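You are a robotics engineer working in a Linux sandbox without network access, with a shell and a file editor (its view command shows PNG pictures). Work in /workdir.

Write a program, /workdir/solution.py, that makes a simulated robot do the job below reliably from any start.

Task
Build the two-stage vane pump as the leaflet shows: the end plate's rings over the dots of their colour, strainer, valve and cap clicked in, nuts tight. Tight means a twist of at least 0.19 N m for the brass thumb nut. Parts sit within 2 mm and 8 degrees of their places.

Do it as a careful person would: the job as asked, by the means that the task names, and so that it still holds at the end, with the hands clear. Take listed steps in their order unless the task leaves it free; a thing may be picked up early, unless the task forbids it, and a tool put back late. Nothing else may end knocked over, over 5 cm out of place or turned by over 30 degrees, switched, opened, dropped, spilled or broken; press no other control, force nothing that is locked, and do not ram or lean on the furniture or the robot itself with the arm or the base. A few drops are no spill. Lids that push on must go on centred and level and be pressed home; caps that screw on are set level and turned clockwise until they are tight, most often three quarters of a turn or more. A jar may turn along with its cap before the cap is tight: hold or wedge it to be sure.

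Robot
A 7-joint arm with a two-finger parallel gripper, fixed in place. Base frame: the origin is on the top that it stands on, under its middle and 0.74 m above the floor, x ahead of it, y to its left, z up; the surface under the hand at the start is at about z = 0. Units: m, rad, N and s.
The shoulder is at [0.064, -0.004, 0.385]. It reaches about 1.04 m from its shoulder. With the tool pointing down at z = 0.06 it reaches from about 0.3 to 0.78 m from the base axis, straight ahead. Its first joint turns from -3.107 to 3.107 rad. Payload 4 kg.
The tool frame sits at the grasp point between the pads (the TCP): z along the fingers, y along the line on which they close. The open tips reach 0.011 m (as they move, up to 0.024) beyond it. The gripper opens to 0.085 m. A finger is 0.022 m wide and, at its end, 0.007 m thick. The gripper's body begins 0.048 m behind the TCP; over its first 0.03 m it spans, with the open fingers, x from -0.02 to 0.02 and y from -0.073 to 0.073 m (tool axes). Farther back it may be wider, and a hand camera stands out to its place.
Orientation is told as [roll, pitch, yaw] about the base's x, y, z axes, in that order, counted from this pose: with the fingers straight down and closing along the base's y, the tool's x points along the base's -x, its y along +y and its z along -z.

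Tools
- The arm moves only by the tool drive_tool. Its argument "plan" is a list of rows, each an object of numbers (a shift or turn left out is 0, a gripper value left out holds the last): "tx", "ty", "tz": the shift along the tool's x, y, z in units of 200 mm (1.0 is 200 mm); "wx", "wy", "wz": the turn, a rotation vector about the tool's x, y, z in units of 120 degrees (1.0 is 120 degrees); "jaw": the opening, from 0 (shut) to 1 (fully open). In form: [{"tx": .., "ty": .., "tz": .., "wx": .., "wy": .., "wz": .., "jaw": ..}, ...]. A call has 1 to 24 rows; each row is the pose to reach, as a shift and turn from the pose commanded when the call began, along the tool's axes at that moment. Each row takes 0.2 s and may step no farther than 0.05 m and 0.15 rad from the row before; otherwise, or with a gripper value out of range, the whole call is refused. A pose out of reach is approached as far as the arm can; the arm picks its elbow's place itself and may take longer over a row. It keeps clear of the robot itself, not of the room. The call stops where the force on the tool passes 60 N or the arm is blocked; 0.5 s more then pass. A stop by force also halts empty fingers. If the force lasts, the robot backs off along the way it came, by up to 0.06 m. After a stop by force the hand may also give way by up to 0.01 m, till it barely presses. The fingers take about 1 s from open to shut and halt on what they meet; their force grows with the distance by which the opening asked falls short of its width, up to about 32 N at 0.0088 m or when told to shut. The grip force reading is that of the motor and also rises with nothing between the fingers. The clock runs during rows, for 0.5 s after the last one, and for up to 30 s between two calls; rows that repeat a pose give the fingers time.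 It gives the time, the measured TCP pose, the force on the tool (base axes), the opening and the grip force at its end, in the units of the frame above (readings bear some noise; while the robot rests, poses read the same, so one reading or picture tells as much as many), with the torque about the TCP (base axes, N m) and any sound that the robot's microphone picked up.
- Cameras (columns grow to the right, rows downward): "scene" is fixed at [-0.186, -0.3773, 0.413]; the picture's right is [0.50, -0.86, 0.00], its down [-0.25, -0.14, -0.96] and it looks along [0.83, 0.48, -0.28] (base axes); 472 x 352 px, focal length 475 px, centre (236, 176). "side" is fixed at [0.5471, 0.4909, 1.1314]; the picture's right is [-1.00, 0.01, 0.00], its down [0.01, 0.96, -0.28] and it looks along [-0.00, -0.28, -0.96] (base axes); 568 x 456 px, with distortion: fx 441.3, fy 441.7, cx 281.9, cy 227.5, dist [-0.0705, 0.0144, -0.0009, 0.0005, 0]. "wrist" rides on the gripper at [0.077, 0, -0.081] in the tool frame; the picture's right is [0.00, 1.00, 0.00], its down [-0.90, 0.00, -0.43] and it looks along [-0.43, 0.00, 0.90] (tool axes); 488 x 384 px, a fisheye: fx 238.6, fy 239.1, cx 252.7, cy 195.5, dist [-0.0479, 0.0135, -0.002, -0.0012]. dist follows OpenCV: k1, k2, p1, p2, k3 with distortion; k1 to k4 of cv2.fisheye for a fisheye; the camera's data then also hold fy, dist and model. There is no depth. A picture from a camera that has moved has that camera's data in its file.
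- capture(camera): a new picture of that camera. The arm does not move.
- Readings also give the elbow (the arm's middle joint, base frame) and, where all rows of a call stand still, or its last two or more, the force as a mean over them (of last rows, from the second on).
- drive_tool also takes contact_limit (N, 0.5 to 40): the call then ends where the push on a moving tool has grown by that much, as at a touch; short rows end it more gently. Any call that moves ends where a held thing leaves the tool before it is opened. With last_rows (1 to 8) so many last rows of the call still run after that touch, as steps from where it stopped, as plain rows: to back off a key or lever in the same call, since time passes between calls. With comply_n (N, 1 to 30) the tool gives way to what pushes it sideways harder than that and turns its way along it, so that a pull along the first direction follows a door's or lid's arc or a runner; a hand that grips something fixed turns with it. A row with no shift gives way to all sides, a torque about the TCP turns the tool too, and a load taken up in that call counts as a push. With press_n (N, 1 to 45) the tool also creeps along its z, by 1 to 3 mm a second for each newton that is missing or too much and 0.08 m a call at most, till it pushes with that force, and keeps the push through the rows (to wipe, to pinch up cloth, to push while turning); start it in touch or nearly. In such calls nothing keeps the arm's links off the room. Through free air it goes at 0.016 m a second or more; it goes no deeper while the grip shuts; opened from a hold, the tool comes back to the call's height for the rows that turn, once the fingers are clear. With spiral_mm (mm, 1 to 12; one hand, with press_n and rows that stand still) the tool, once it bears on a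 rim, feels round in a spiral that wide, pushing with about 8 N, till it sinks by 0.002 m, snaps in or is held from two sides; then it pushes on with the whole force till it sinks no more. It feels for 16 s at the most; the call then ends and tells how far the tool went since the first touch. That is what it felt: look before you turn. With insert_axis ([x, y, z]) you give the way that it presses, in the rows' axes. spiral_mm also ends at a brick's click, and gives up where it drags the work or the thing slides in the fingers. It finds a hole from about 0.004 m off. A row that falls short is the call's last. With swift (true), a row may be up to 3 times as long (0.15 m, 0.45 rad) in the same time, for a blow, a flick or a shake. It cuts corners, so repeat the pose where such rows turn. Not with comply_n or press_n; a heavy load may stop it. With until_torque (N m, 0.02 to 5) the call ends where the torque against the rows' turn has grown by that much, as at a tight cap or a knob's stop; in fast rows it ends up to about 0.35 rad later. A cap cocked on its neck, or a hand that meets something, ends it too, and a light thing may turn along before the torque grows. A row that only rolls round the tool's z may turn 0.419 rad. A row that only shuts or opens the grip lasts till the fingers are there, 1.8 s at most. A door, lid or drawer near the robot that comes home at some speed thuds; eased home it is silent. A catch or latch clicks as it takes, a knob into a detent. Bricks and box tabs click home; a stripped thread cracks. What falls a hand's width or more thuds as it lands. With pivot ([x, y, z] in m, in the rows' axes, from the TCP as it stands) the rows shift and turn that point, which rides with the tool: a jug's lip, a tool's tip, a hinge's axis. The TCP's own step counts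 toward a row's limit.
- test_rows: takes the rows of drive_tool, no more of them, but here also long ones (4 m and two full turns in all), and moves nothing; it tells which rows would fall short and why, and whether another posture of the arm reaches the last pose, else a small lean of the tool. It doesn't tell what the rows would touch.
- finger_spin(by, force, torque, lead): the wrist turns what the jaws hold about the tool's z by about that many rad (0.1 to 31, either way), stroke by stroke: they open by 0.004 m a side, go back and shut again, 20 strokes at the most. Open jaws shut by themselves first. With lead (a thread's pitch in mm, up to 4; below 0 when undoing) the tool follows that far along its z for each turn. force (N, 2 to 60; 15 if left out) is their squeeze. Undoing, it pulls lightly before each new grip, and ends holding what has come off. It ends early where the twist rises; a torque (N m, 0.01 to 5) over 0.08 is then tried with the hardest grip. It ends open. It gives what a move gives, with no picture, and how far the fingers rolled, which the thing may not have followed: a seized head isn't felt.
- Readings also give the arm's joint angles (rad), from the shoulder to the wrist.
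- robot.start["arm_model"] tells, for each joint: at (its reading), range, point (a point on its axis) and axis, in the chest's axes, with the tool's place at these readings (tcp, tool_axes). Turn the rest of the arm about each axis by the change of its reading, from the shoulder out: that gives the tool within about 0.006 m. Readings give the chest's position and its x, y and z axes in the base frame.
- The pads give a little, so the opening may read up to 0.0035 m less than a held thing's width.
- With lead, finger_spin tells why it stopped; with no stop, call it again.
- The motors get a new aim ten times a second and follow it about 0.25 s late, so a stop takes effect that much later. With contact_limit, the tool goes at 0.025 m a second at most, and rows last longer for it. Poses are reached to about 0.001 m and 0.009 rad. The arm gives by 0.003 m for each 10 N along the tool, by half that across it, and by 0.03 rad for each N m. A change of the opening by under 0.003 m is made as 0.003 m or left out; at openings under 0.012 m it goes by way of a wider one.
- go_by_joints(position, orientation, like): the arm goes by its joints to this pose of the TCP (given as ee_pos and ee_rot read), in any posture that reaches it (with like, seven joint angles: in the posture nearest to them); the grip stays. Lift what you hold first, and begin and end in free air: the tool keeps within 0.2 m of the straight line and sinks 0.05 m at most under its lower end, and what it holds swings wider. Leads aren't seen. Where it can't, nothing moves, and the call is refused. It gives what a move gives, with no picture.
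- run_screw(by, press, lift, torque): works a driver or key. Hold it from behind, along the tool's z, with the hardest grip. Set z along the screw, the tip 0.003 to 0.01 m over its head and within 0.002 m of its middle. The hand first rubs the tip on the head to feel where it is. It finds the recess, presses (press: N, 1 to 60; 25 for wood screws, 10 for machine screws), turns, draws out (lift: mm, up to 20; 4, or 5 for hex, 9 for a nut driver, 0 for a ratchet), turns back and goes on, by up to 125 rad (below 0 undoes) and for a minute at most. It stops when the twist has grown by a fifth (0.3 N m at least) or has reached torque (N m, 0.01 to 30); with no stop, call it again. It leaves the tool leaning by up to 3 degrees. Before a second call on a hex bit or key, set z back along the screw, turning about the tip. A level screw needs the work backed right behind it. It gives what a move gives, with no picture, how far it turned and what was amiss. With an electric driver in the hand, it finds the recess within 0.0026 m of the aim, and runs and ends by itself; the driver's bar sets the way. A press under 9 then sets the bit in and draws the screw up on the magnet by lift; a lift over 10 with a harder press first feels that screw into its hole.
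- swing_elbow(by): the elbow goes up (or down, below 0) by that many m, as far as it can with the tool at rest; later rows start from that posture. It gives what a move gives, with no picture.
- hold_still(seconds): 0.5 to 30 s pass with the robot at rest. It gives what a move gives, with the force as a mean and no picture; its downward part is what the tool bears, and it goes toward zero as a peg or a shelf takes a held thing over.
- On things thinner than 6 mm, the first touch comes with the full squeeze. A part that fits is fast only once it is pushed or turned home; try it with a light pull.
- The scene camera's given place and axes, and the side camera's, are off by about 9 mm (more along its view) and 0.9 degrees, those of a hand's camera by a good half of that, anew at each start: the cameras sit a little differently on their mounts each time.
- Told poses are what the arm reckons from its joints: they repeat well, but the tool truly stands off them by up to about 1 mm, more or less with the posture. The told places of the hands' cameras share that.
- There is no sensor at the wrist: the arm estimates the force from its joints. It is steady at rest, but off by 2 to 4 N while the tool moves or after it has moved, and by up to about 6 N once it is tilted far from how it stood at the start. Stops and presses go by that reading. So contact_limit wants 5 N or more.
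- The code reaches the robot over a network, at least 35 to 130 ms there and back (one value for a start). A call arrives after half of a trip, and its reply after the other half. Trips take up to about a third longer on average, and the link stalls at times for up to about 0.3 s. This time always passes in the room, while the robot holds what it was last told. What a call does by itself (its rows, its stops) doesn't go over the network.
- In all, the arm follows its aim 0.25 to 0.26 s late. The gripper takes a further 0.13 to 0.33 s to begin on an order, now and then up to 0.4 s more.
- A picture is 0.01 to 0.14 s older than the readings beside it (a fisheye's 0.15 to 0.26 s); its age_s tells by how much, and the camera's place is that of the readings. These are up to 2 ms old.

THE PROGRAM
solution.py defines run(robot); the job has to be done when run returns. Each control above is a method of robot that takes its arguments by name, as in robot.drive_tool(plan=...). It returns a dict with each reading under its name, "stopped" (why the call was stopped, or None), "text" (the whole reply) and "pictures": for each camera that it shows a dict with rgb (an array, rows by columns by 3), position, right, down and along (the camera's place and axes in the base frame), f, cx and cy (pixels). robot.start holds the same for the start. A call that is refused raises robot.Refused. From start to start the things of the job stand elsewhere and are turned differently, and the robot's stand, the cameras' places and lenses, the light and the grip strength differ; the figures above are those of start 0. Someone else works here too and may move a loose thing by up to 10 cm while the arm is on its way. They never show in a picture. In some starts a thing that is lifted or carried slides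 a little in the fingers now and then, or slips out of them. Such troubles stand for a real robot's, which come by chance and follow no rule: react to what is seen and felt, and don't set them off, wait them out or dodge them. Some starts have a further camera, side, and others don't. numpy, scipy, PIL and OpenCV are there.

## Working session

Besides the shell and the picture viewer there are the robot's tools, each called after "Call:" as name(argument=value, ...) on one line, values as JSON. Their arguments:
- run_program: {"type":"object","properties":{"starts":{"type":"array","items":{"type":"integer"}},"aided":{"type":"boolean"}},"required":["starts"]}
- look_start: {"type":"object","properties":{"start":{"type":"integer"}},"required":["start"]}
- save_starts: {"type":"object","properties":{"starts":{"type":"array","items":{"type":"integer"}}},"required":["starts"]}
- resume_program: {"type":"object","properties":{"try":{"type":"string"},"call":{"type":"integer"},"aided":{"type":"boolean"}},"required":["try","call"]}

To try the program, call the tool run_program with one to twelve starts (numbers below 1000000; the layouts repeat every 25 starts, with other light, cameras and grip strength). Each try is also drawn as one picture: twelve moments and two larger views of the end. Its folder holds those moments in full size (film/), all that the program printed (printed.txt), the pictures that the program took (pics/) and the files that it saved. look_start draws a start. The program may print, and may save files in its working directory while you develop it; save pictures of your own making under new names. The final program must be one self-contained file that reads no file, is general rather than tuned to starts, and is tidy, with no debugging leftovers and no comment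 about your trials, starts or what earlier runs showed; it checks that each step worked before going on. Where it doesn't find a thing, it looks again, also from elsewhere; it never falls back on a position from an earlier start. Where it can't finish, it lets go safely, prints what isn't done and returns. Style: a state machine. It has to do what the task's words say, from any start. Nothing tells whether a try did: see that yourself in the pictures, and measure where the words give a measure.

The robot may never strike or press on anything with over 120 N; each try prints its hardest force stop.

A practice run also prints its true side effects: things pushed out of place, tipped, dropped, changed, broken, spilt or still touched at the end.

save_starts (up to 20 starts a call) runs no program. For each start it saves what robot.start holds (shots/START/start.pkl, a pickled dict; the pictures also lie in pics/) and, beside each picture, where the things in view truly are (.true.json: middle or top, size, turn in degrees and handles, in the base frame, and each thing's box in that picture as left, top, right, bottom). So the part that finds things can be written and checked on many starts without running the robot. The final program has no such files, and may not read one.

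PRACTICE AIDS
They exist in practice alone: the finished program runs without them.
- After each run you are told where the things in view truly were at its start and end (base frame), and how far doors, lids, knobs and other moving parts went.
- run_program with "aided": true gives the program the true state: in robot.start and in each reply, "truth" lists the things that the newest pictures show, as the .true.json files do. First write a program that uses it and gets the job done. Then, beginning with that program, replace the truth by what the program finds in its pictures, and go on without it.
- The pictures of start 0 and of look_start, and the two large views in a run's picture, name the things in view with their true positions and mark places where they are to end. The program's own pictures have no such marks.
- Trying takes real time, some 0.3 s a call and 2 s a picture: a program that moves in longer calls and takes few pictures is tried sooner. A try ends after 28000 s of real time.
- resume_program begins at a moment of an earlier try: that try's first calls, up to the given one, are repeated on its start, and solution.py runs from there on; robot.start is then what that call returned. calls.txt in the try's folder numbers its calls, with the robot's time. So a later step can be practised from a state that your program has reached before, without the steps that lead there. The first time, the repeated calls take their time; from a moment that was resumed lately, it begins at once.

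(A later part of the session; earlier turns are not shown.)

```bash
cd /workdir; python3 -c "
import cv2,numpy as np
for g in range(0,28,6):
    ims=[cv2.imread(f'shots/{s}/pics/000_side.png') for s in range(g,min(g+6,28))]
    for i,im in enumerate(ims): cv2.putText(im,str(g+i),(5,25),0,0.9,(0,255,255),2)
    while len(ims)<6: ims.append(np.zeros_like(ims[0]))
    cv2.imwrite(f'v/sides{g}.png',np.vstack([np.hstack(ims[:3]),np.hstack(ims[3:])]))
"
cat > tr.py <<'E'
import json,glob,pickle,numpy as np
def truth(s):
    out={}
    for f in glob.glob(f'/workdir/shots/{s}/pics/*.true.json'):
        for t in json.load(open(f))['things']:
            out[(t['name'],tuple(t['centre']))]=t
    return list(out.values())
if __name__=='__main__':
  for s in range(28):
    d=pickle.load(open(f'shots/{s}/start.pkl','rb'))
    print('start',s,d['ee_pos'],d['ee_rot'],len(truth(s)))
    print('   '+'; '.join(f"{t['name']} r{np.hypot(*t['centre'][:2]):.2f} z{t['centre'][2]:.3f} t{t['tilt']}" for t in truth(s)))
E
python3 tr.py
```

```text
start 0 [0.3733, 0.365, 0.3163] [0.0, 0.002, 0.002] 16
   tall stator r0.86 z0.015 t0; tall rotor r0.66 z0.015 t0; tall vane r0.74 z0.023 t0; tall vane r0.71 z0.023 t0; middle plate r0.38 z0.016 t0; short stator r0.96 z0.009 t0; short rotor r0.79 z0.009 t0; short vane r0.59 z0.009 t0; end plate r0.46 z0.017 t0; steel spacer r0.54 z0.008 t0; steel spacer r0.65 z0.008 t0; inlet strainer r0.41 z0.009 t90; exhaust valve r0.49 z0.009 t90; shaft cap r0.61 z0.009 t0; brass thumb nut r0.39 z0.007 t0; brass thumb nut r0.30 z0.007 t0
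start 1 [0.4713, -0.026, 0.3999] [0.0, 0.0, -0.002] 16
   tall stator r0.84 z0.015 t0; tall rotor r0.64 z0.015 t0; tall vane r0.79 z0.023 t0; middle plate r0.38 z0.016 t0; short stator r0.92 z0.009 t0; short rotor r0.62 z0.009 t0; end plate r0.43 z0.017 t0; steel spacer r0.52 z0.008 t0; steel spacer r0.59 z0.008 t0; inlet strainer r0.49 z0.009 t90; exhaust valve r0.21 z0.009 t90; shaft cap r0.58 z0.017 t0; brass thumb nut r0.31 z0.007 t0; brass thumb nut r0.27 z0.007 t0; plate rest r0.40 z0.006 t0; pump leaflet r0.73 z0.133 t0
start 2 [0.2545, 0.4751, 0.3045] [0.0, 0.0, 0.0] 16
   tall stator r0.67 z0.015 t0; tall rotor r0.41 z0.015 t0; tall vane r0.65 z0.023 t0; middle plate r0.36 z0.016 t0; short stator r0.79 z0.009 t0; short rotor r0.69 z0.009 t0; short vane r0.52 z0.009 t0; end plate r0.42 z0.017 t0; steel spacer r0.33 z0.008 t0; steel spacer r0.55 z0.008 t0; inlet strainer r0.57 z0.009 t90; exhaust valve r0.49 z0.009 t90; shaft cap r0.42 z0.014 t90; brass thumb nut r0.42 z0.007 t0; brass thumb nut r0.28 z0.007 t0; vane holder r0.61 z0.007 t0
start 3 [0.4247, -0.339, 0.3308] [0.0, 0.0, 0.0] 16
   tall stator r0.73 z0.015 t0; tall rotor r0.84 z0.015 t0; tall vane r0.64 z0.023 t0; tall vane r0.62 z0.023 t0; middle plate r0.40 z0.016 t0; short stator r0.89 z0.009 t0; short rotor r0.64 z0.009 t0; short vane r0.69 z0.009 t0; short vane r0.52 z0.009 t0; end plate r0.44 z0.017 t0; steel spacer r0.42 z0.008 t0; steel spacer r0.49 z0.008 t0; inlet strainer r0.63 z0.009 t90; exhaust valve r0.44 z0.009 t90; shaft cap r0.65 z0.009 t0; brass thumb nut r0.26 z0.007 t0
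start 4 [0.4227, 0.1607, 0.3886] [0.0, 0.0, 0.0] 14
   tall stator r0.65 z0.015 t0; tall rotor r0.68 z0.015 t0; middle plate r0.36 z0.016 t0; short stator r0.88 z0.009 t0; short rotor r0.77 z0.009 t0; end plate r0.41 z0.017 t0; steel spacer r0.49 z0.008 t0; steel spacer r0.51 z0.008 t0; inlet strainer r0.42 z0.009 t90; exhaust valve r0.57 z0.009 t90; shaft cap r0.43 z0.017 t0; brass thumb nut r0.46 z0.007 t0; brass thumb nut r0.34 z0.007 t0; valve holder r0.32 z0.006 t0
start 5 [0.3487, 0.3607, 0.3994] [0.002, -0.002, 0.0] 14
   tall stator r0.67 z0.015 t0; tall rotor r0.36 z0.015 t0; middle plate r0.33 z0.016 t0; short stator r0.64 z0.009 t0; short rotor r0.55 z0.009 t0; end plate r0.41 z0.017 t0; steel spacer r0.54 z0.008 t0; steel spacer r0.24 z0.008 t0; inlet strainer r0.47 z0.009 t90; exhaust valve r0.36 z0.009 t90; shaft cap r0.50 z0.010 t9; brass thumb nut r0.49 z0.007 t0; brass thumb nut r0.23 z0.007 t0; vane holder r0.50 z0.007 t0
start 6 [0.5543, -0.1492, 0.3141] [0.002, -0.002, -0.002] 16
   tall stator r0.77 z0.015 t0; tall rotor r0.68 z0.015 t0; tall vane r0.60 z0.023 t0; tall vane r0.57 z0.023 t0; middle plate r0.36 z0.016 t0; short stator r0.80 z0.009 t0; short rotor r0.69 z0.009 t0; short vane r0.69 z0.009 t0; short vane r0.75 z0.009 t0; end plate r0.45 z0.017 t0; steel spacer r0.58 z0.008 t0; steel spacer r0.37 z0.008 t0; inlet strainer r0.69 z0.009 t90; exhaust valve r0.64 z0.009 t90; shaft cap r0.56 z0.017 t0; brass thumb nut r0.43 z0.007 t0
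start 7 [0.4547, 0.0682, 0.3938] [0.0, -0.002, 0.0] 16
   tall stator r0.77 z0.015 t0; tall rotor r0.63 z0.015 t0; tall vane r0.74 z0.023 t0; tall vane r0.71 z0.023 t0; middle plate r0.38 z0.016 t0; short stator r0.89 z0.009 t0; short rotor r0.82 z0.009 t0; short vane r0.49 z0.009 t0; short vane r0.55 z0.009 t0; end plate r0.45 z0.017 t0; steel spacer r0.49 z0.008 t0; steel spacer r0.35 z0.008 t0; inlet strainer r0.49 z0.009 t90; exhaust valve r0.26 z0.009 t90; shaft cap r0.39 z0.009 t0; brass thumb nut r0.30 z0.007 t0
start 8 [0.5376, 0.0775, 0.3358] [0.0, 0.0, 0.0] 16
   tall stator r0.75 z0.015 t0; tall rotor r0.50 z0.015 t0; tall vane r0.71 z0.023 t0; tall vane r0.68 z0.023 t0; middle plate r0.46 z0.016 t0; short stator r0.87 z0.009 t0; short rotor r0.95 z0.009 t0; end plate r0.51 z0.017 t0; steel spacer r0.36 z0.008 t0; steel spacer r0.28 z0.008 t0; inlet strainer r0.55 z0.009 t90; exhaust valve r0.58 z0.009 t90; shaft cap r0.61 z0.009 t0; brass thumb nut r0.38 z0.007 t0; brass thumb nut r0.42 z0.007 t0; plate rest r0.48 z0.006 t0
start 9 [0.4806, 0.1535, 0.3222] [0.0, -0.002, -0.002] 16
   tall stator r0.75 z0.015 t0; tall rotor r0.56 z0.015 t0; tall vane r0.81 z0.023 t0; tall vane r0.78 z0.023 t0; middle plate r0.41 z0.016 t0; short stator r0.95 z0.009 t0; short rotor r0.89 z0.009 t0; short vane r0.47 z0.009 t0; short vane r0.82 z0.009 t0; end plate r0.48 z0.017 t0; steel spacer r0.61 z0.008 t0; steel spacer r0.34 z0.008 t0; inlet strainer r0.44 z0.009 t90; exhaust valve r0.37 z0.009 t90; shaft cap r0.59 z0.009 t0; brass thumb nut r0.54 z0.007 t0
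start 10 [0.5074, 0.1955, 0.356] [0.0, 0.0, 0.0] 16
   tall stator r0.58 z0.015 t0; tall rotor r0.77 z0.015 t0; tall vane r0.79 z0.023 t0; tall vane r0.76 z0.023 t0; middle plate r0.45 z0.016 t0; short stator r0.89 z0.009 t0; short rotor r0.96 z0.009 t0; short vane r0.90 z0.009 t0; short vane r0.64 z0.009 t0; end plate r0.52 z0.017 t0; steel spacer r0.44 z0.008 t0; steel spacer r0.31 z0.008 t0; inlet strainer r0.36 z0.009 t90; exhaust valve r0.60 z0.009 t90; shaft cap r0.48 z0.009 t0; brass thumb nut r0.68 z0.007 t0
start 11 [0.3403, 0.3094, 0.3896] [0.0, 0.0, -0.002] 16
   tall stator r0.79 z0.015 t0; tall rotor r0.66 z0.015 t0; tall vane r0.79 z0.023 t0; tall vane r0.76 z0.023 t0; middle plate r0.45 z0.016 t0; short stator r0.90 z0.009 t0; short rotor r0.91 z0.009 t0; short vane r0.56 z0.009 t0; end plate r0.49 z0.017 t0; steel spacer r0.52 z0.008 t0; steel spacer r0.32 z0.008 t0; inlet strainer r0.72 z0.009 t90; exhaust valve r0.57 z0.009 t90; shaft cap r0.25 z0.009 t0; brass thumb nut r0.50 z0.007 t0; brass thumb nut r0.40 z0.007 t0
start 12 [0.2696, 0.3721, 0.3441] [-0.002, 0.0, -0.002] 16
   tall stator r0.71 z0.015 t0; tall rotor r0.86 z0.015 t0; middle plate r0.44 z0.016 t0; short stator r0.89 z0.009 t0; short rotor r0.77 z0.009 t0; short vane r0.49 z0.009 t0; short vane r0.56 z0.009 t0; end plate r0.51 z0.017 t0; steel spacer r0.40 z0.008 t0; steel spacer r0.47 z0.008 t0; inlet strainer r0.71 z0.009 t90; exhaust valve r0.70 z0.009 t90; shaft cap r0.68 z0.009 t0; brass thumb nut r0.53 z0.007 t0; brass thumb nut r0.29 z0.007 t0; valve holder r0.40 z0.006 t0
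start 13 [0.3076, 0.4061, 0.3935] [0.002, 0.0, 0.0] 16
   tall stator r0.56 z0.015 t0; tall rotor r0.36 z0.015 t0; tall vane r0.60 z0.023 t0; tall vane r0.57 z0.023 t0; middle plate r0.37 z0.016 t0; short stator r0.80 z0.009 t0; short rotor r0.35 z0.009 t0; short vane r0.63 z0.009 t0; short vane r0.61 z0.009 t0; end plate r0.45 z0.017 t0; steel spacer r0.37 z0.008 t0; steel spacer r0.27 z0.008 t0; inlet strainer r0.35 z0.009 t90; exhaust valve r0.17 z0.009 t90; shaft cap r0.44 z0.013 t90; brass thumb nut r0.49 z0.007 t0
start 14 [0.4386, -0.0137, 0.3915] [0.0, -0.002, -0.002] 16
   tall stator r0.75 z0.015 t0; tall rotor r0.43 z0.015 t0; tall vane r0.66 z0.023 t0; tall vane r0.63 z0.023 t0; middle plate r0.43 z0.016 t0; short stator r0.69 z0.009 t0; short rotor r0.91 z0.009 t0; short vane r0.67 z0.009 t0; short vane r0.64 z0.009 t0; end plate r0.46 z0.017 t0; steel spacer r0.37 z0.008 t0; steel spacer r0.43 z0.008 t0; inlet strainer r0.37 z0.009 t90; exhaust valve r0.62 z0.009 t90; shaft cap r0.47 z0.013 t90; brass thumb nut r0.72 z0.007 t0
start 15 [0.4069, 0.348, 0.3397] [-0.002, 0.0, 0.0] 16
   tall stator r0.70 z0.015 t0; tall rotor r0.43 z0.015 t0; middle plate r0.38 z0.016 t0; short stator r0.86 z0.009 t0; short rotor r0.92 z0.009 t0; short vane r0.52 z0.009 t0; end plate r0.44 z0.017 t0; steel spacer r0.27 z0.008 t0; steel spacer r0.24 z0.008 t0; inlet strainer r0.54 z0.009 t90; exhaust valve r0.69 z0.009 t90; shaft cap r0.57 z0.009 t0; brass thumb nut r0.36 z0.007 t0; brass thumb nut r0.35 z0.007 t0; valve holder r0.34 z0.006 t0; vane holder r0.76 z0.007 t0
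start 16 [0.4977, -0.0255, 0.3293] [0.002, 0.0, 0.0] 16
   tall stator r0.68 z0.015 t0; tall rotor r0.48 z0.015 t0; tall vane r0.78 z0.023 t0; tall vane r0.75 z0.023 t0; middle plate r0.40 z0.016 t0; short stator r0.92 z0.009 t0; short rotor r0.82 z0.009 t0; short vane r0.75 z0.009 t0; short vane r0.68 z0.009 t0; end plate r0.47 z0.017 t0; steel spacer r0.31 z0.008 t0; steel spacer r0.47 z0.008 t0; inlet strainer r0.53 z0.009 t90; exhaust valve r0.60 z0.009 t90; shaft cap r0.61 z0.011 t16; brass thumb nut r0.34 z0.007 t0
start 17 [0.4538, 0.074, 0.3906] [0.0, 0.0, 0.0] 16
   tall stator r0.61 z0.015 t0; tall rotor r0.49 z0.015 t0; middle plate r0.40 z0.016 t0; short stator r0.84 z0.009 t0; short rotor r0.77 z0.009 t0; end plate r0.49 z0.017 t0; steel spacer r0.58 z0.008 t0; steel spacer r0.22 z0.008 t0; inlet strainer r0.67 z0.009 t90; exhaust valve r0.44 z0.009 t90; shaft cap r0.62 z0.009 t0; brass thumb nut r0.51 z0.007 t0; brass thumb nut r0.37 z0.007 t0; plate rest r0.44 z0.006 t0; valve holder r0.36 z0.006 t0; pump leaflet r0.77 z0.133 t0
start 18 [0.4185, -0.1904, 0.3993] [0.0, 0.0, 0.0] 16
   tall stator r0.75 z0.015 t0; tall rotor r0.91 z0.015 t0; tall vane r0.60 z0.023 t0; tall vane r0.57 z0.023 t0; middle plate r0.35 z0.016 t0; short stator r0.79 z0.009 t0; short rotor r0.84 z0.009 t0; short vane r0.72 z0.009 t0; short vane r0.41 z0.009 t0; end plate r0.43 z0.017 t0; steel spacer r0.26 z0.008 t0; steel spacer r0.26 z0.008 t0; inlet strainer r0.56 z0.009 t90; exhaust valve r0.43 z0.009 t90; shaft cap r0.44 z0.009 t0; brass thumb nut r0.48 z0.007 t0
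start 19 [0.4577, -0.2934, 0.3928] [0.0, 0.0, 0.0] 16
   tall stator r0.56 z0.015 t0; tall rotor r0.67 z0.015 t0; tall vane r0.57 z0.023 t0; tall vane r0.54 z0.023 t0; middle plate r0.31 z0.016 t0; short stator r0.74 z0.009 t0; short rotor r0.41 z0.009 t0; short vane r0.49 z0.009 t0; short vane r0.56 z0.009 t0; end plate r0.39 z0.017 t0; steel spacer r0.45 z0.008 t0; steel spacer r0.38 z0.008 t0; inlet strainer r0.46 z0.009 t90; exhaust valve r0.42 z0.009 t90; shaft cap r0.51 z0.009 t0; brass thumb nut r0.37 z0.007 t0
start 20 [0.4584, -0.0359, 0.3983] [0.0, 0.0, 0.0] 16
   tall stator r0.87 z0.015 t0; tall rotor r0.67 z0.015 t0; tall vane r0.74 z0.023 t0; tall vane r0.71 z0.023 t0; middle plate r0.37 z0.016 t0; short stator r0.73 z0.009 t0; short rotor r0.85 z0.009 t0; short vane r0.58 z0.009 t0; short vane r0.45 z0.009 t0; end plate r0.43 z0.017 t0; steel spacer r0.26 z0.008 t0; steel spacer r0.30 z0.008 t0; inlet strainer r0.53 z0.009 t90; exhaust valve r0.32 z0.009 t90; shaft cap r0.57 z0.013 t90; brass thumb nut r0.52 z0.007 t0
start 21 [0.491, -0.2525, 0.3517] [0.0, 0.0, -0.002] 16
   tall stator r0.71 z0.015 t0; tall rotor r0.44 z0.015 t0; tall vane r0.71 z0.023 t0; tall vane r0.68 z0.023 t0; middle plate r0.42 z0.016 t0; short stator r0.95 z0.009 t0; short rotor r0.84 z0.009 t0; short vane r0.53 z0.009 t0; end plate r0.48 z0.017 t0; steel spacer r0.58 z0.008 t0; steel spacer r0.61 z0.008 t0; inlet strainer r0.30 z0.009 t90; exhaust valve r0.40 z0.009 t90; shaft cap r0.43 z0.009 t0; brass thumb nut r0.32 z0.007 t0; brass thumb nut r0.23 z0.007 t0
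start 22 [0.2756, 0.4379, 0.3536] [0.0, 0.0, -0.001] 16
   tall stator r0.64 z0.015 t0; tall rotor r0.51 z0.015 t0; tall vane r0.63 z0.023 t0; tall vane r0.60 z0.023 t0; middle plate r0.33 z0.016 t0; short stator r0.89 z0.009 t0; short rotor r0.81 z0.009 t0; short vane r0.50 z0.009 t0; end plate r0.40 z0.017 t0; steel spacer r0.39 z0.008 t0; steel spacer r0.35 z0.008 t0; inlet strainer r0.52 z0.009 t90; exhaust valve r0.55 z0.009 t90; shaft cap r0.40 z0.009 t0; brass thumb nut r0.32 z0.007 t0; brass thumb nut r0.22 z0.007 t0
start 23 [0.4724, -0.2608, 0.3342] [0.0, 0.0, 0.002] 16
   tall stator r0.93 z0.015 t0; tall rotor r0.80 z0.015 t0; tall vane r0.79 z0.023 t0; tall vane r0.76 z0.023 t0; middle plate r0.42 z0.016 t0; short stator r0.95 z0.009 t0; short rotor r0.59 z0.009 t0; short vane r0.49 z0.009 t0; end plate r0.47 z0.017 t0; steel spacer r0.33 z0.008 t0; steel spacer r0.29 z0.008 t0; inlet strainer r0.72 z0.009 t90; exhaust valve r0.58 z0.009 t90; shaft cap r0.57 z0.009 t0; brass thumb nut r0.64 z0.007 t0; brass thumb nut r0.30 z0.007 t0
start 24 [0.2222, 0.3708, 0.3908] [0.0, 0.0, 0.0] 16
   tall stator r0.76 z0.015 t0; tall rotor r0.64 z0.015 t0; tall vane r0.69 z0.023 t0; tall vane r0.66 z0.023 t0; middle plate r0.38 z0.016 t0; short stator r0.79 z0.009 t0; short rotor r0.45 z0.009 t0; short vane r0.67 z0.009 t0; short vane r0.53 z0.009 t0; end plate r0.45 z0.017 t0; steel spacer r0.50 z0.008 t0; steel spacer r0.18 z0.008 t0; inlet strainer r0.59 z0.009 t90; exhaust valve r0.46 z0.009 t90; shaft cap r0.39 z0.009 t0; brass thumb nut r0.46 z0.007 t0
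start 25 [0.2034, 0.4305, 0.3314] [0.002, 0.0, 0.0] 15
   tall stator r0.86 z0.015 t0; tall rotor r0.66 z0.015 t0; tall vane r0.71 z0.023 t0; middle plate r0.38 z0.016 t0; short stator r0.96 z0.009 t0; short rotor r0.79 z0.009 t0; short vane r0.58 z0.017 t0; end plate r0.46 z0.017 t0; steel spacer r0.54 z0.008 t0; steel spacer r0.65 z0.008 t0; inlet strainer r0.41 z0.009 t90; exhaust valve r0.49 z0.009 t90; shaft cap r0.61 z0.009 t0; brass thumb nut r0.39 z0.007 t0; brass thumb nut r0.30 z0.007 t0
start 26 [0.4148, 0.3279, 0.3042] [0.0, 0.0, 0.0] 16
   tall stator r0.84 z0.015 t0; tall rotor r0.64 z0.015 t0; middle plate r0.38 z0.016 t0; short stator r0.92 z0.009 t0; short rotor r0.62 z0.009 t0; short vane r0.59 z0.009 t0; end plate r0.43 z0.017 t0; steel spacer r0.52 z0.008 t0; steel spacer r0.59 z0.008 t0; inlet strainer r0.49 z0.009 t90; exhaust valve r0.21 z0.009 t90; shaft cap r0.58 z0.017 t0; brass thumb nut r0.31 z0.007 t0; brass thumb nut r0.27 z0.007 t0; valve holder r0.34 z0.006 t0; vane holder r0.74 z0.007 t0
start 27 [0.5013, -0.21, 0.2972] [0.0, 0.0, 0.0] 16
   tall stator r0.67 z0.015 t0; tall rotor r0.41 z0.015 t0; tall vane r0.65 z0.023 t0; tall vane r0.63 z0.023 t0; middle plate r0.36 z0.016 t0; short stator r0.79 z0.009 t0; short rotor r0.69 z0.009 t0; short vane r0.52 z0.009 t0; end plate r0.42 z0.017 t0; steel spacer r0.33 z0.008 t0; steel spacer r0.55 z0.008 t0; inlet strainer r0.57 z0.009 t90; exhaust valve r0.49 z0.009 t90; shaft cap r0.42 z0.014 t90; brass thumb nut r0.42 z0.007 t0; brass thumb nut r0.28 z0.007 t0
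```

View /workdir/v/sides0.png

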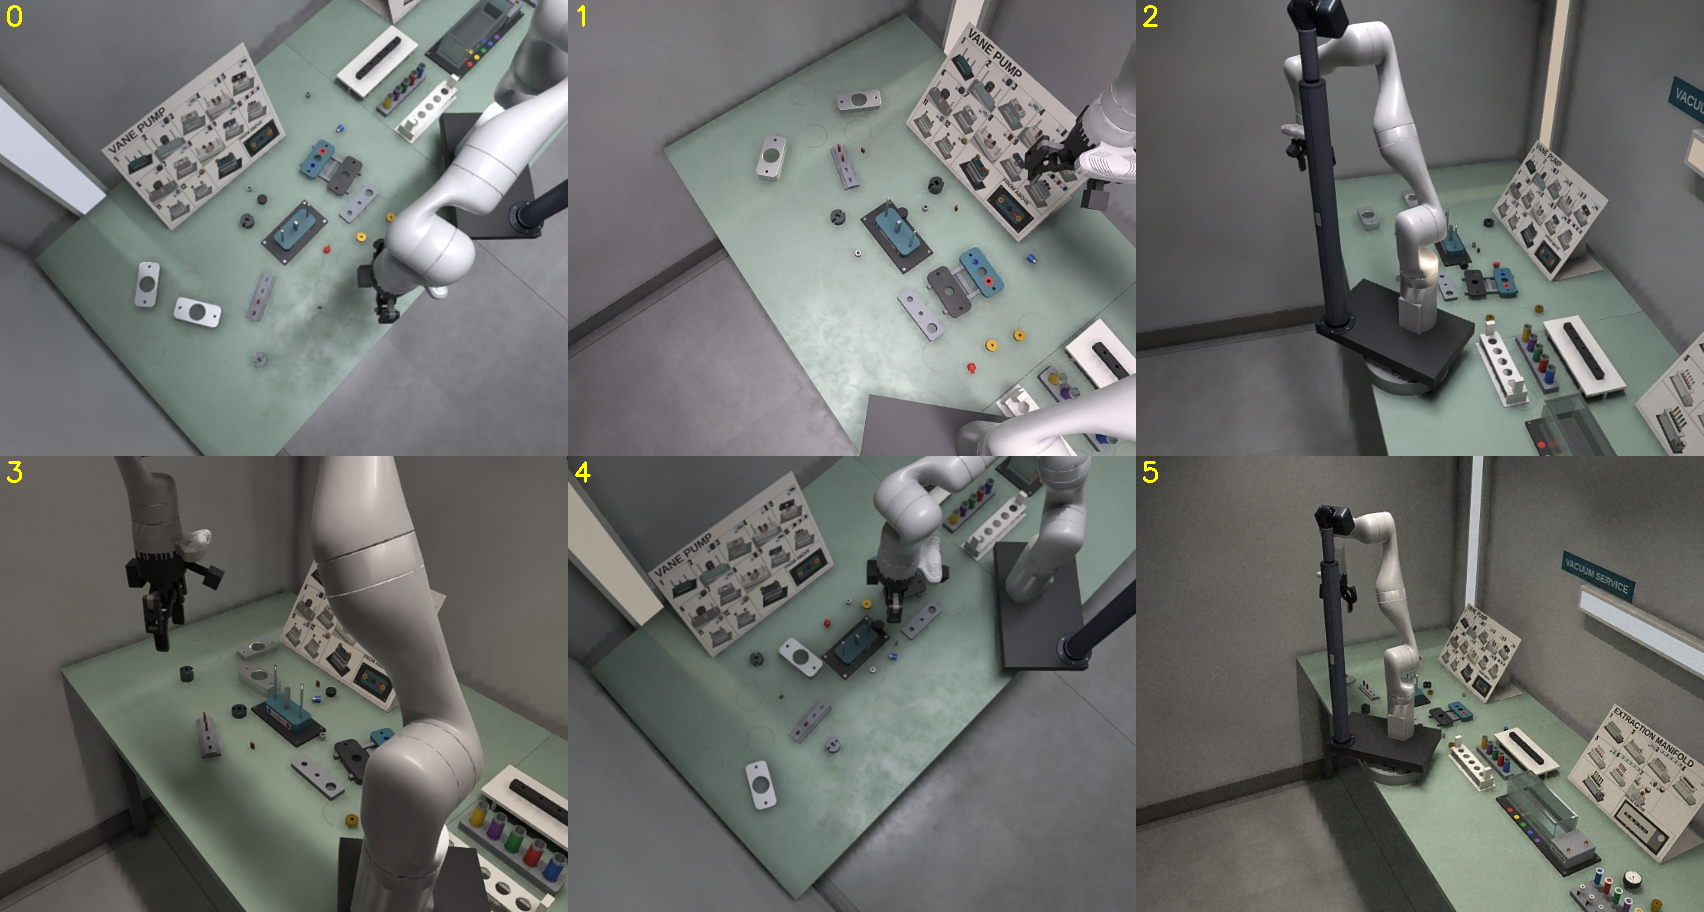

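View /workdir/v/sides6.png

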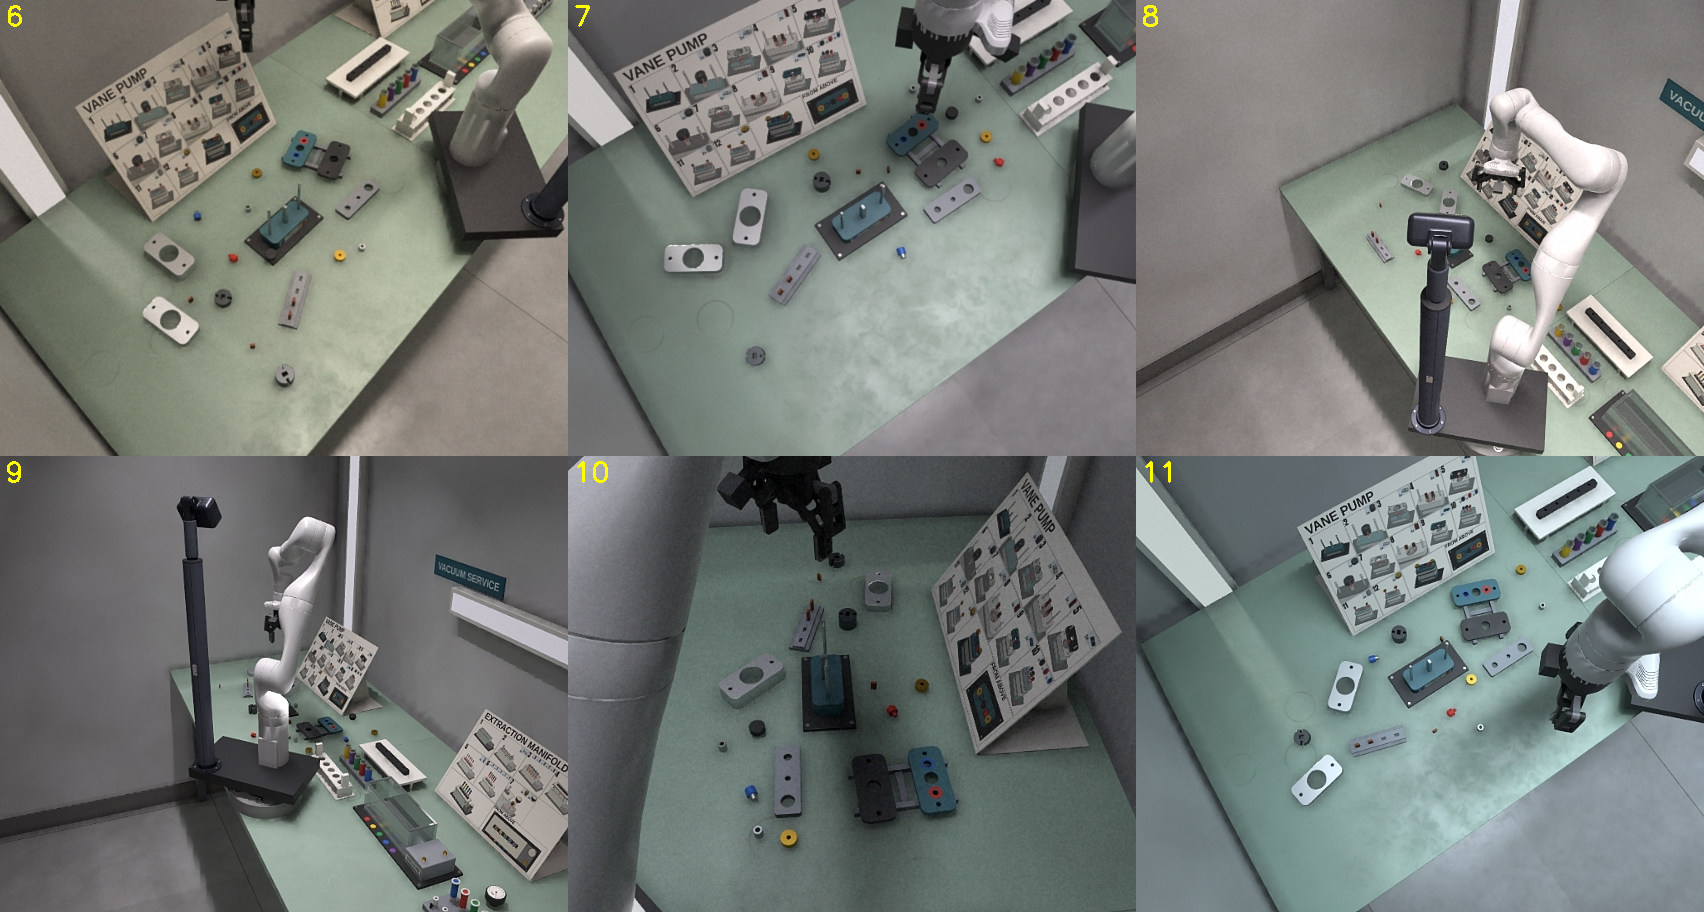

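```bash
cd /workdir; cat > lib0.py <<'E'
import numpy as np, cv2, pickle, time
from scipy.spatial.transform import Rotation as Rot
R0=np.diag([-1.,1.,-1.])
def rot_of(rpy): return Rot.from_euler('xyz',rpy).as_matrix()@R0
def rpy_of(R): return Rot.from_matrix(R@R0).as_euler('xyz')
def Rz(a): return Rot.from_rotvec([0,0,a]).as_matrix()
def Ry(a): return Rot.from_rotvec([0,a,0]).as_matrix()
def Rx(a): return Rot.from_rotvec([a,0,0]).as_matrix()
class Arm:
    def __init__(s,robot):
        s.r=robot; s.last=robot.start; s.n=0
    @property
    def p(s): return np.array(s.last['ee_pos'])
    @property
    def R(s): return rot_of(s.last['ee_rot'])
    def row(s,p,R,jaw=None):
        t=s.R.T@(p-s.p)/0.2; w=Rot.from_matrix(s.R.T@R).as_rotvec()/np.radians(120)
        d=dict(tx=t[0],ty=t[1],tz=t[2],wx=w[0],wy=w[1],wz=w[2])
        if jaw is not None: d['jaw']=jaw
        return {k:float(v) for k,v in d.items()}
    def move(s,p,R,jaw=None,step=0.045,**kw):
        p=np.array(p,float)
        while True:
            w=Rot.from_matrix(s.R.T@R).as_rotvec()
            n=int(max(1,np.ceil(np.linalg.norm(p-s.p)/step),np.ceil(np.linalg.norm(w)/0.14)))
            rows=[s.row(s.p+(p-s.p)*k/n,s.R@Rot.from_rotvec(w*k/n).as_matrix(),jaw) for k in range(1,min(n,24)+1)]
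            s.last=s.r.drive_tool(plan=rows,**kw)
            if n<=24 or s.last['stopped']: break
        return s.last
    def snap(s,name=None,cam='wrist'):
        o=s.r.capture(camera=cam)
        pic=o['pictures'][cam]
        s.n+=1
        pickle.dump(dict(pic=pic,ee_pos=s.last['ee_pos'],ee_rot=s.last['ee_rot'],truth=o.get('truth')),open(f'{name or s.n}.pkl','wb'))
        return pic
E
cat lib0.py > solution.py; cat >> solution.py <<'E'
def run(robot):
    import os
    print(os.getcwd(), [k for k in dir(robot) if not k.startswith('_')])
    for t in robot.start['truth']: print(t)
    a=Arm(robot)
    t=time.time()
    o=a.move([0.5,0.05,0.25],R0)
    print(o['text'], list(o.keys()), list(o['pictures'].keys()),time.time()-t)
    t=time.time(); o=robot.capture(camera='wrist'); print(o['text'],list(o.keys()),time.time()-t)
    # leaflet
    d=np.radians(-34)
    def T(yaw,tilt): return Rz(yaw)@Ry(-tilt)@R0
    u=np.array([np.cos(d),np.sin(d),0]); v=np.array([-u[1],u[0],0])
    c=np.array([0.74,-0.02,0.13])
    for k,(du,dv,dz) in enumerate([(-0.17,0,0.12),(-0.10,0.1,0.1),(-0.10,0,0.1),(-0.10,-0.1,0.1),(-0.14,-0.1,0.02),(-0.14,0,0.02),(-0.14,0.1,0.02)]):
        o=a.move(c+u*du+v*dv+[0,0,dz],T(d,0.6))
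        print(o['text'])
        a.snap(f'leaf{k}')
    a.move([0.55,0.2,0.25],R0)
    print(robot.test_rows(plan=[a.row(np.array([0.909,0.308,0.01]),R0)])['text'])
    print(robot.test_rows(plan=[a.row(np.array([0.909,0.308,0.01]),T(0.33,0.8))]))
E
```

```text
(no output)
```

Call:
run_program(starts=[0], aided=true)

```text
start 0: the program ran to its end; ended at 15 s after 19 calls; force stops 0; side effects: none; picture: runs/004_start0/film.png
truly, at the start (base frame, m): tall stator middle [0.772, 0.382, 0.015], turned 166.0 degrees; tall rotor middle [0.649, 0.14, 0.015], turned -121.0 degrees; tall vane middle [0.63, 0.384, 0.023], turned -111.0 degrees; tall vane middle [0.619, 0.356, 0.023], turned -111.0 degrees; middle plate middle [0.381, 0.013, 0.016], turned -124.0 degrees; short stator middle [0.909, 0.308, 0.009], turned 86.0 degrees; short rotor middle [0.617, 0.498, 0.009], turned 35.0 degrees; short vane middle [0.463, 0.371, 0.009], turned -9.0 degrees; end plate middle [0.456, -0.038, 0.017], turned -124.0 degrees; steel spacer middle [0.476, -0.25, 0.008], turned -95.0 degrees; steel spacer middle [0.645, 0.045, 0.008], turned 15.0 degrees; inlet strainer middle [0.388, -0.135, 0.009], turned 44.0 degrees; exhaust valve middle [0.438, 0.219, 0.009], turned -119.0 degrees; shaft cap middle [0.61, 0.078, 0.009], turned -180.0 degrees; brass thumb nut middle [0.347, 0.188, 0.007], turned 131.0 degrees; brass thumb nut middle [0.263, 0.135, 0.007], turned 18.0 degrees
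truly, at the end (base frame, m): tall stator middle [0.772, 0.382, 0.015], turned 166.0 degrees; tall rotor middle [0.649, 0.14, 0.015], turned -121.0 degrees; tall vane middle [0.63, 0.384, 0.023], turned -111.0 degrees; tall vane middle [0.619, 0.356, 0.023], turned -111.0 degrees; middle plate middle [0.381, 0.013, 0.016], turned -124.0 degrees; short stator middle [0.909, 0.308, 0.009], turned 86.0 degrees; short rotor middle [0.617, 0.498, 0.009], turned 35.0 degrees; short vane middle [0.463, 0.371, 0.009], turned -9.0 degrees; end plate middle [0.456, -0.038, 0.017], turned -124.0 degrees; steel spacer middle [0.476, -0.25, 0.008], turned -95.0 degrees; steel spacer middle [0.645, 0.045, 0.008], turned 15.0 degrees; inlet strainer middle [0.388, -0.135, 0.009], turned 44.0 degrees; exhaust valve middle [0.438, 0.219, 0.009], turned -119.0 degrees; shaft cap middle [0.61, 0.078, 0.009], turned -180.0 degrees; brass thumb nut middle [0.347, 0.188, 0.007], turned 131.0 degrees; brass thumb nut middle [0.263, 0.135, 0.007], turned 18.0 degrees
at its end (1 is at the shoulder); short by 0.197 m and 0.0 rad; no clear posture reaches the last pose from here)
{'stopped': None, 'text': 'every row is in reach', 'every row is in reach': '', 'truth': [{'name': 'tall stator', 'centre': [0.772, 0.382, 0.015], 'size': [0.116, 0.054, 0.03], 'yaw': 166.0, 'tilt': 0, 'foot_top_z': [0.0, 0.03]}, {'name': 'tall rotor', 'centre': [0.649, 0.14, 0.015], 'size': [0.035, 0.036, 0.029], 'yaw': -121.0, 'tilt': 0, 'foot_top_z': [0.0, 0.029]}, {'name': 'tall vane', 'centre': [0.63, 0.384, 0.023], 'size': [0.01, 0.005, 0.029], 'yaw': -111.0, 'tilt': 0, 'foot_top_z': [0.008, 0.037]}, {'name': 'tall vane', 'centre': [0.619, 0.356, 0.023], 'size': [0.01, 0.005, 0.029], 'yaw': -111.0, 'tilt': 0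, 'foot_top_z': [0.008, 0.037]}, {'name': 'middle plate', 'centre': [0.381, 0.013, 0.016], 'size': [0.116, 0.054, 0.008], 'yaw': -124.0, 'tilt': 0, 'foot_top_z': [0.012, 0.02]}, {'name': 'short stator', 'centre': [0.909, 0.308, 0.009], 'size': [0.116, 0.054, 0.018], 'yaw': 86.0, 'tilt': 0, 'foot_top_z': [0.0, 0.018]}, {'name': 'short rotor', 'centre': [0.617, 0.498, 0.009], 'size': [0.035, 0.036, 0.017], 'yaw': 35.0, 'tilt': 0, 'foot_top_z': [0.0, 0.017]}, {'name': 'short vane', 'centre': [0.562, 0.16, 0.017], 'size': [0.01, 0.005, 0.017], 'yaw': -49.0, 'tilt': 0, 'foot_top_z': [0.008, 0.025]}, {'name': 'short vane', 'centre': [0.463, 0.371, 0.009], 'size': [0.01, 0.005, 0.017], 'yaw': -9.0, 'tilt': 0, 'foot_top_z': [0.0, 0.017]}, {'name': 'end plate', 'centre': [0.456, -0.038, 0.017], 'size': [0.116, 0.054, 0.01], 'yaw': -124.0, 'tilt': 0, 'foot_top_z': [0.012, 0.022]}, {'name': 'steel spacer', 'centre': [0.476, -0.25, 0.008], 'size': [0.014, 0.014, 0.016], 'yaw': -95.0, 'tilt': 0, 'foot_top_z': [0.0, 0.016]}, {'name': 'steel spacer', 'centre': [0.645, 0.045, 0.008], 'size': [0.014, 0.014, 0.016], 'yaw': 15.0, 'tilt': 0, 'foot_top_z': [0.0, 0.016]}, {'name': 'inlet strainer', 'centre': [0.388, -0.135, 0.009], 'size': [0.017, 0.017, 0.022], 'yaw': 44.0, 'tilt': 90, 'foot_top_z': [0.0, 0.017]}, {'name': 'exhaust valve', 'centre': [0.438, 0.219, 0.009], 'size': [0.017, 0.017, 0.022], 'yaw': -119.0, 'tilt': 90, 'foot_top_z': [0.0, 0.017]}, {'name': 'shaft cap', 'centre': [0.61, 0.078, 0.009], 'size': [0.027, 0.027, 0.018], 'yaw': -180.0, 'tilt': 0, 'foot_top_z': [0.0, 0.018]}, {'name': 'brass thumb nut', 'centre': [0.347, 0.188, 0.007], 'size': [0.025, 0.025, 0.014], 'yaw': 131.0, 'tilt': 0, 'foot_top_z': [0.0, 0.014]}], 'pictures': {}}
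```

```bash
cd /workdir; ls -R runs/004_start0 | head -60; cut -c1-400 runs/004_start0/printed.txt | sed -n '1p;17,75p'; cat runs/004_start0/calls.txt | cut -c1-200 | head
```

```text
runs/004_start0:
calls.txt
film
film.png
leaf0.pkl
leaf1.pkl
leaf2.pkl
leaf3.pkl
leaf4.pkl
leaf5.pkl
leaf6.pkl
pics
printed.txt
solution.py

runs/004_start0/film:
00_0s.png
01_0s.png
02_5s.png
03_5s.png
04_5s.png
05_5s.png
06_11s.png
07_11s.png
08_11s.png
09_11s.png
10_15s.png
11_15s.png

runs/004_start0/pics:
000_scene.json
000_scene.png
000_side.json
000_side.png
000_wrist.json
000_wrist.png
002_wrist.json
002_wrist.png
005_wrist.json
005_wrist.png
007_wrist.json
007_wrist.png
009_wrist.json
009_wrist.png
011_wrist.json
011_wrist.png
014_wrist.json
014_wrist.png
016_wrist.json
016_wrist.png
018_wrist.json
018_wrist.png
/workdir/runs/004_start0 ['Refused', 'start']
{'name': 'brass thumb nut', 'centre': [0.263, 0.135, 0.007], 'size': [0.025, 0.025, 0.014], 'yaw': 18.0, 'tilt': 0, 'foot_top_z': [0.0, 0.014]}
clock: 2.9
ee_pos: [0.4998, 0.0512, 0.2505]
ee_rot: [0.0, 0.002, 0.0]
ft_force: [0.9, -1.5, -1.4]
ft_torque: [0.17, 0.23, 0.0]
finger_gap: 0.0853
finger_force: 0.0
joint angles: [-0.019, 0.501, -0.192, 1.751, 0.117, 0.902, 2.922]
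elbow: [0.261, -0.0091, 0.7549]
joints allow a turn about the tool's z of: [6.283, -1.047]
chest position: [-0.0002, -0.0002, 0.3849]
chest axes: [[1.0, 0.0, 0.0], [0.0, 1.0, 0.0], [0.0, 0.0, 1.0]] ['stopped', 'text', 'clock', 'ee_pos', 'ee_rot', 'ft_force', 'ft_torque', 'finger_gap', 'finger_force', 'joint angles', 'elbow', "joints allow a turn about the tool's z of", 'chest position', 'chest axes', 'truth', 'pictures'] [] 0.8430681228637695
taken ['stopped', 'text', 'taken', 'truth', 'pictures'] 0.8104217052459717
clock: 5.5
ee_pos: [0.599, 0.0733, 0.25]
ee_rot: [0.004, -0.598, -0.599]
ft_force: [0.2, 0.6, -2.1]
ft_torque: [-0.25, -0.25, -0.16]
finger_gap: 0.0853
finger_force: 0.0
joint angles: [0.846, 0.62, 0.649, 1.881, 0.312, 0.393, 1.915]
elbow: [0.229, 0.1813, 0.725]
joints allow a turn about the tool's z of: [6.283, -1.745]
chest position: [-0.0002, -0.0002, 0.3849]
chest axes: [[1.0, 0.0, 0.0], [0.0, 1.0, 0.0], [0.0, 0.0, 1.0]]
clock: 6.7
ee_pos: [0.7132, 0.1183, 0.2288]
ee_rot: [-0.007, -0.604, -0.588]
ft_force: [1.0, -0.8, -0.9]
ft_torque: [-0.09, -0.11, -0.09]
finger_gap: 0.0853
finger_force: 0.0
joint angles: [0.681, 0.846, 0.506, 1.435, 0.229, 0.592, 1.986]
elbow: [0.31, 0.1949, 0.662]
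joints allow a turn about the tool's z of: [5.934, -1.571]
chest position: [-0.0002, -0.0002, 0.3849]
chest axes: [[1.0, 0.0, 0.0], [0.0, 1.0, 0.0], [0.0, 0.0, 1.0]]
clock: 8.1
ee_pos: [0.6565, 0.0365, 0.2309]
ee_rot: [0.002, -0.6, -0.592]
ft_force: [2.3, 1.0, -1.0]
ft_torque: [-0.11, 0.28, -0.23]
finger_gap: 0.0853
finger_force: 0.0
joint angles: [0.63, 0.703, 0.536, 1.752, 0.305, 0.365, 2.011]
elbow: [0.2849, 0.1568, 0.704]
joints allow a turn about the tool's z of: [6.283, -1.745]
chest position: [-0.0002, -0.0002, 0.3849]
chest axes: [[1.0, 0.0, 0.0], [0.0, 1.0, 0.0], [0.0, 0.0, 1.0]]
clock: 9.5
ee_pos: [0.6011, -0.0465, 0.2293]
ee_rot: [0.004, -0.601, -0.599]
ft_force: [4.5, 0.2, -2.4]
ft_torque: [-0.25, 0.46, -0.12]
finger_gap: 0.0853
finger_force: 0.0
joint angles: [0.532, 0.6, 0.579, 1.998, 0.396, 0.161, 2.051]
elbow: [0.2701, 0.1171, 0.7301]
1 2.9 s drive_tool
2 3.0 s capture
3 5.5 s drive_tool
4 5.5 s capture
5 6.7 s drive_tool
6 6.8 s capture
7 8.1 s drive_tool
8 8.1 s capture
9 9.5 s drive_tool
10 9.6 s capture
```

View /workdir/runs/004_start0/film.png

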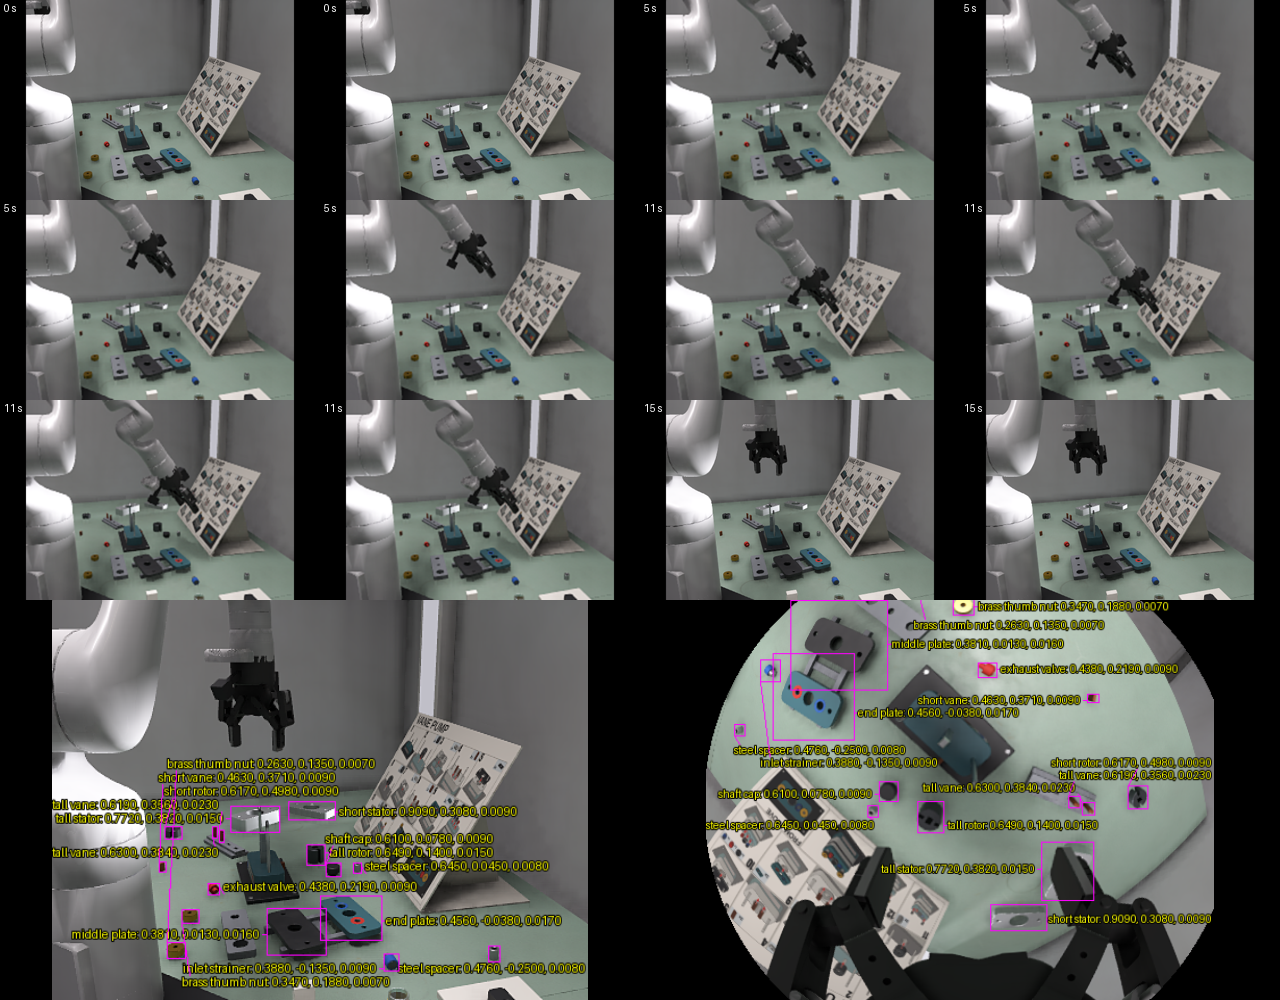

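```bash
cd /workdir; cat > und.py <<'E'
import cv2,numpy as np,pickle,sys
def project(pic,P):
    M=np.array([pic['right'],pic['down'],pic['along']])
    q=(P-np.array(pic['position']))@M.T
    r=np.hypot(q[...,0],q[...,1]); th=np.arctan2(r,q[...,2]); k=pic['dist']; t2=th*th
    d=th*(1+t2*(k[0]+t2*(k[1]+t2*(k[2]+t2*k[3]))))/np.maximum(r,1e-9)
    return np.stack([pic['cx']+pic['f']*d*q[...,0],pic['cy']+pic['fy']*d*q[...,1]],-1)
def plane(pic,o,u,v,w,h,res):
    X,Y=np.meshgrid((np.arange(int(w/res))*res-w/2),(np.arange(int(h/res))*res-h/2))
    P=np.array(o)+X[...,None]*np.array(u)+Y[...,None]*np.array(v)
    uv=project(pic,P).astype(np.float32)
    return cv2.remap(pic['rgb'],uv[...,0],uv[...,1],cv2.INTER_CUBIC)[...,::-1].copy()
E
python3 -c "
from und import *
d=np.radians(-34);u=np.array([np.cos(d),np.sin(d),0]); v=np.array([-u[1],u[0],0])
t=np.radians(32)
up=u*np.sin(t)+np.array([0,0,1])*np.cos(t)
ims=[]
for k in range(7):
    p=pickle.load(open(f'runs/004_start0/leaf{k}.pkl','rb'))['pic']
    im=plane(p,[0.72,-0.04,0.13],-v,-up,0.5,0.36,0.0003)
    cv2.imwrite(f'v/leaf{k}.png',im)
    ims.append(cv2.resize(im,None,fx=1/3,fy=1/3,interpolation=cv2.INTER_AREA))
cv2.imwrite('v/a.png',np.vstack([np.hstack(ims[1:4]),np.hstack(ims[4:7])]))
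"
```

```text
(no output)
```

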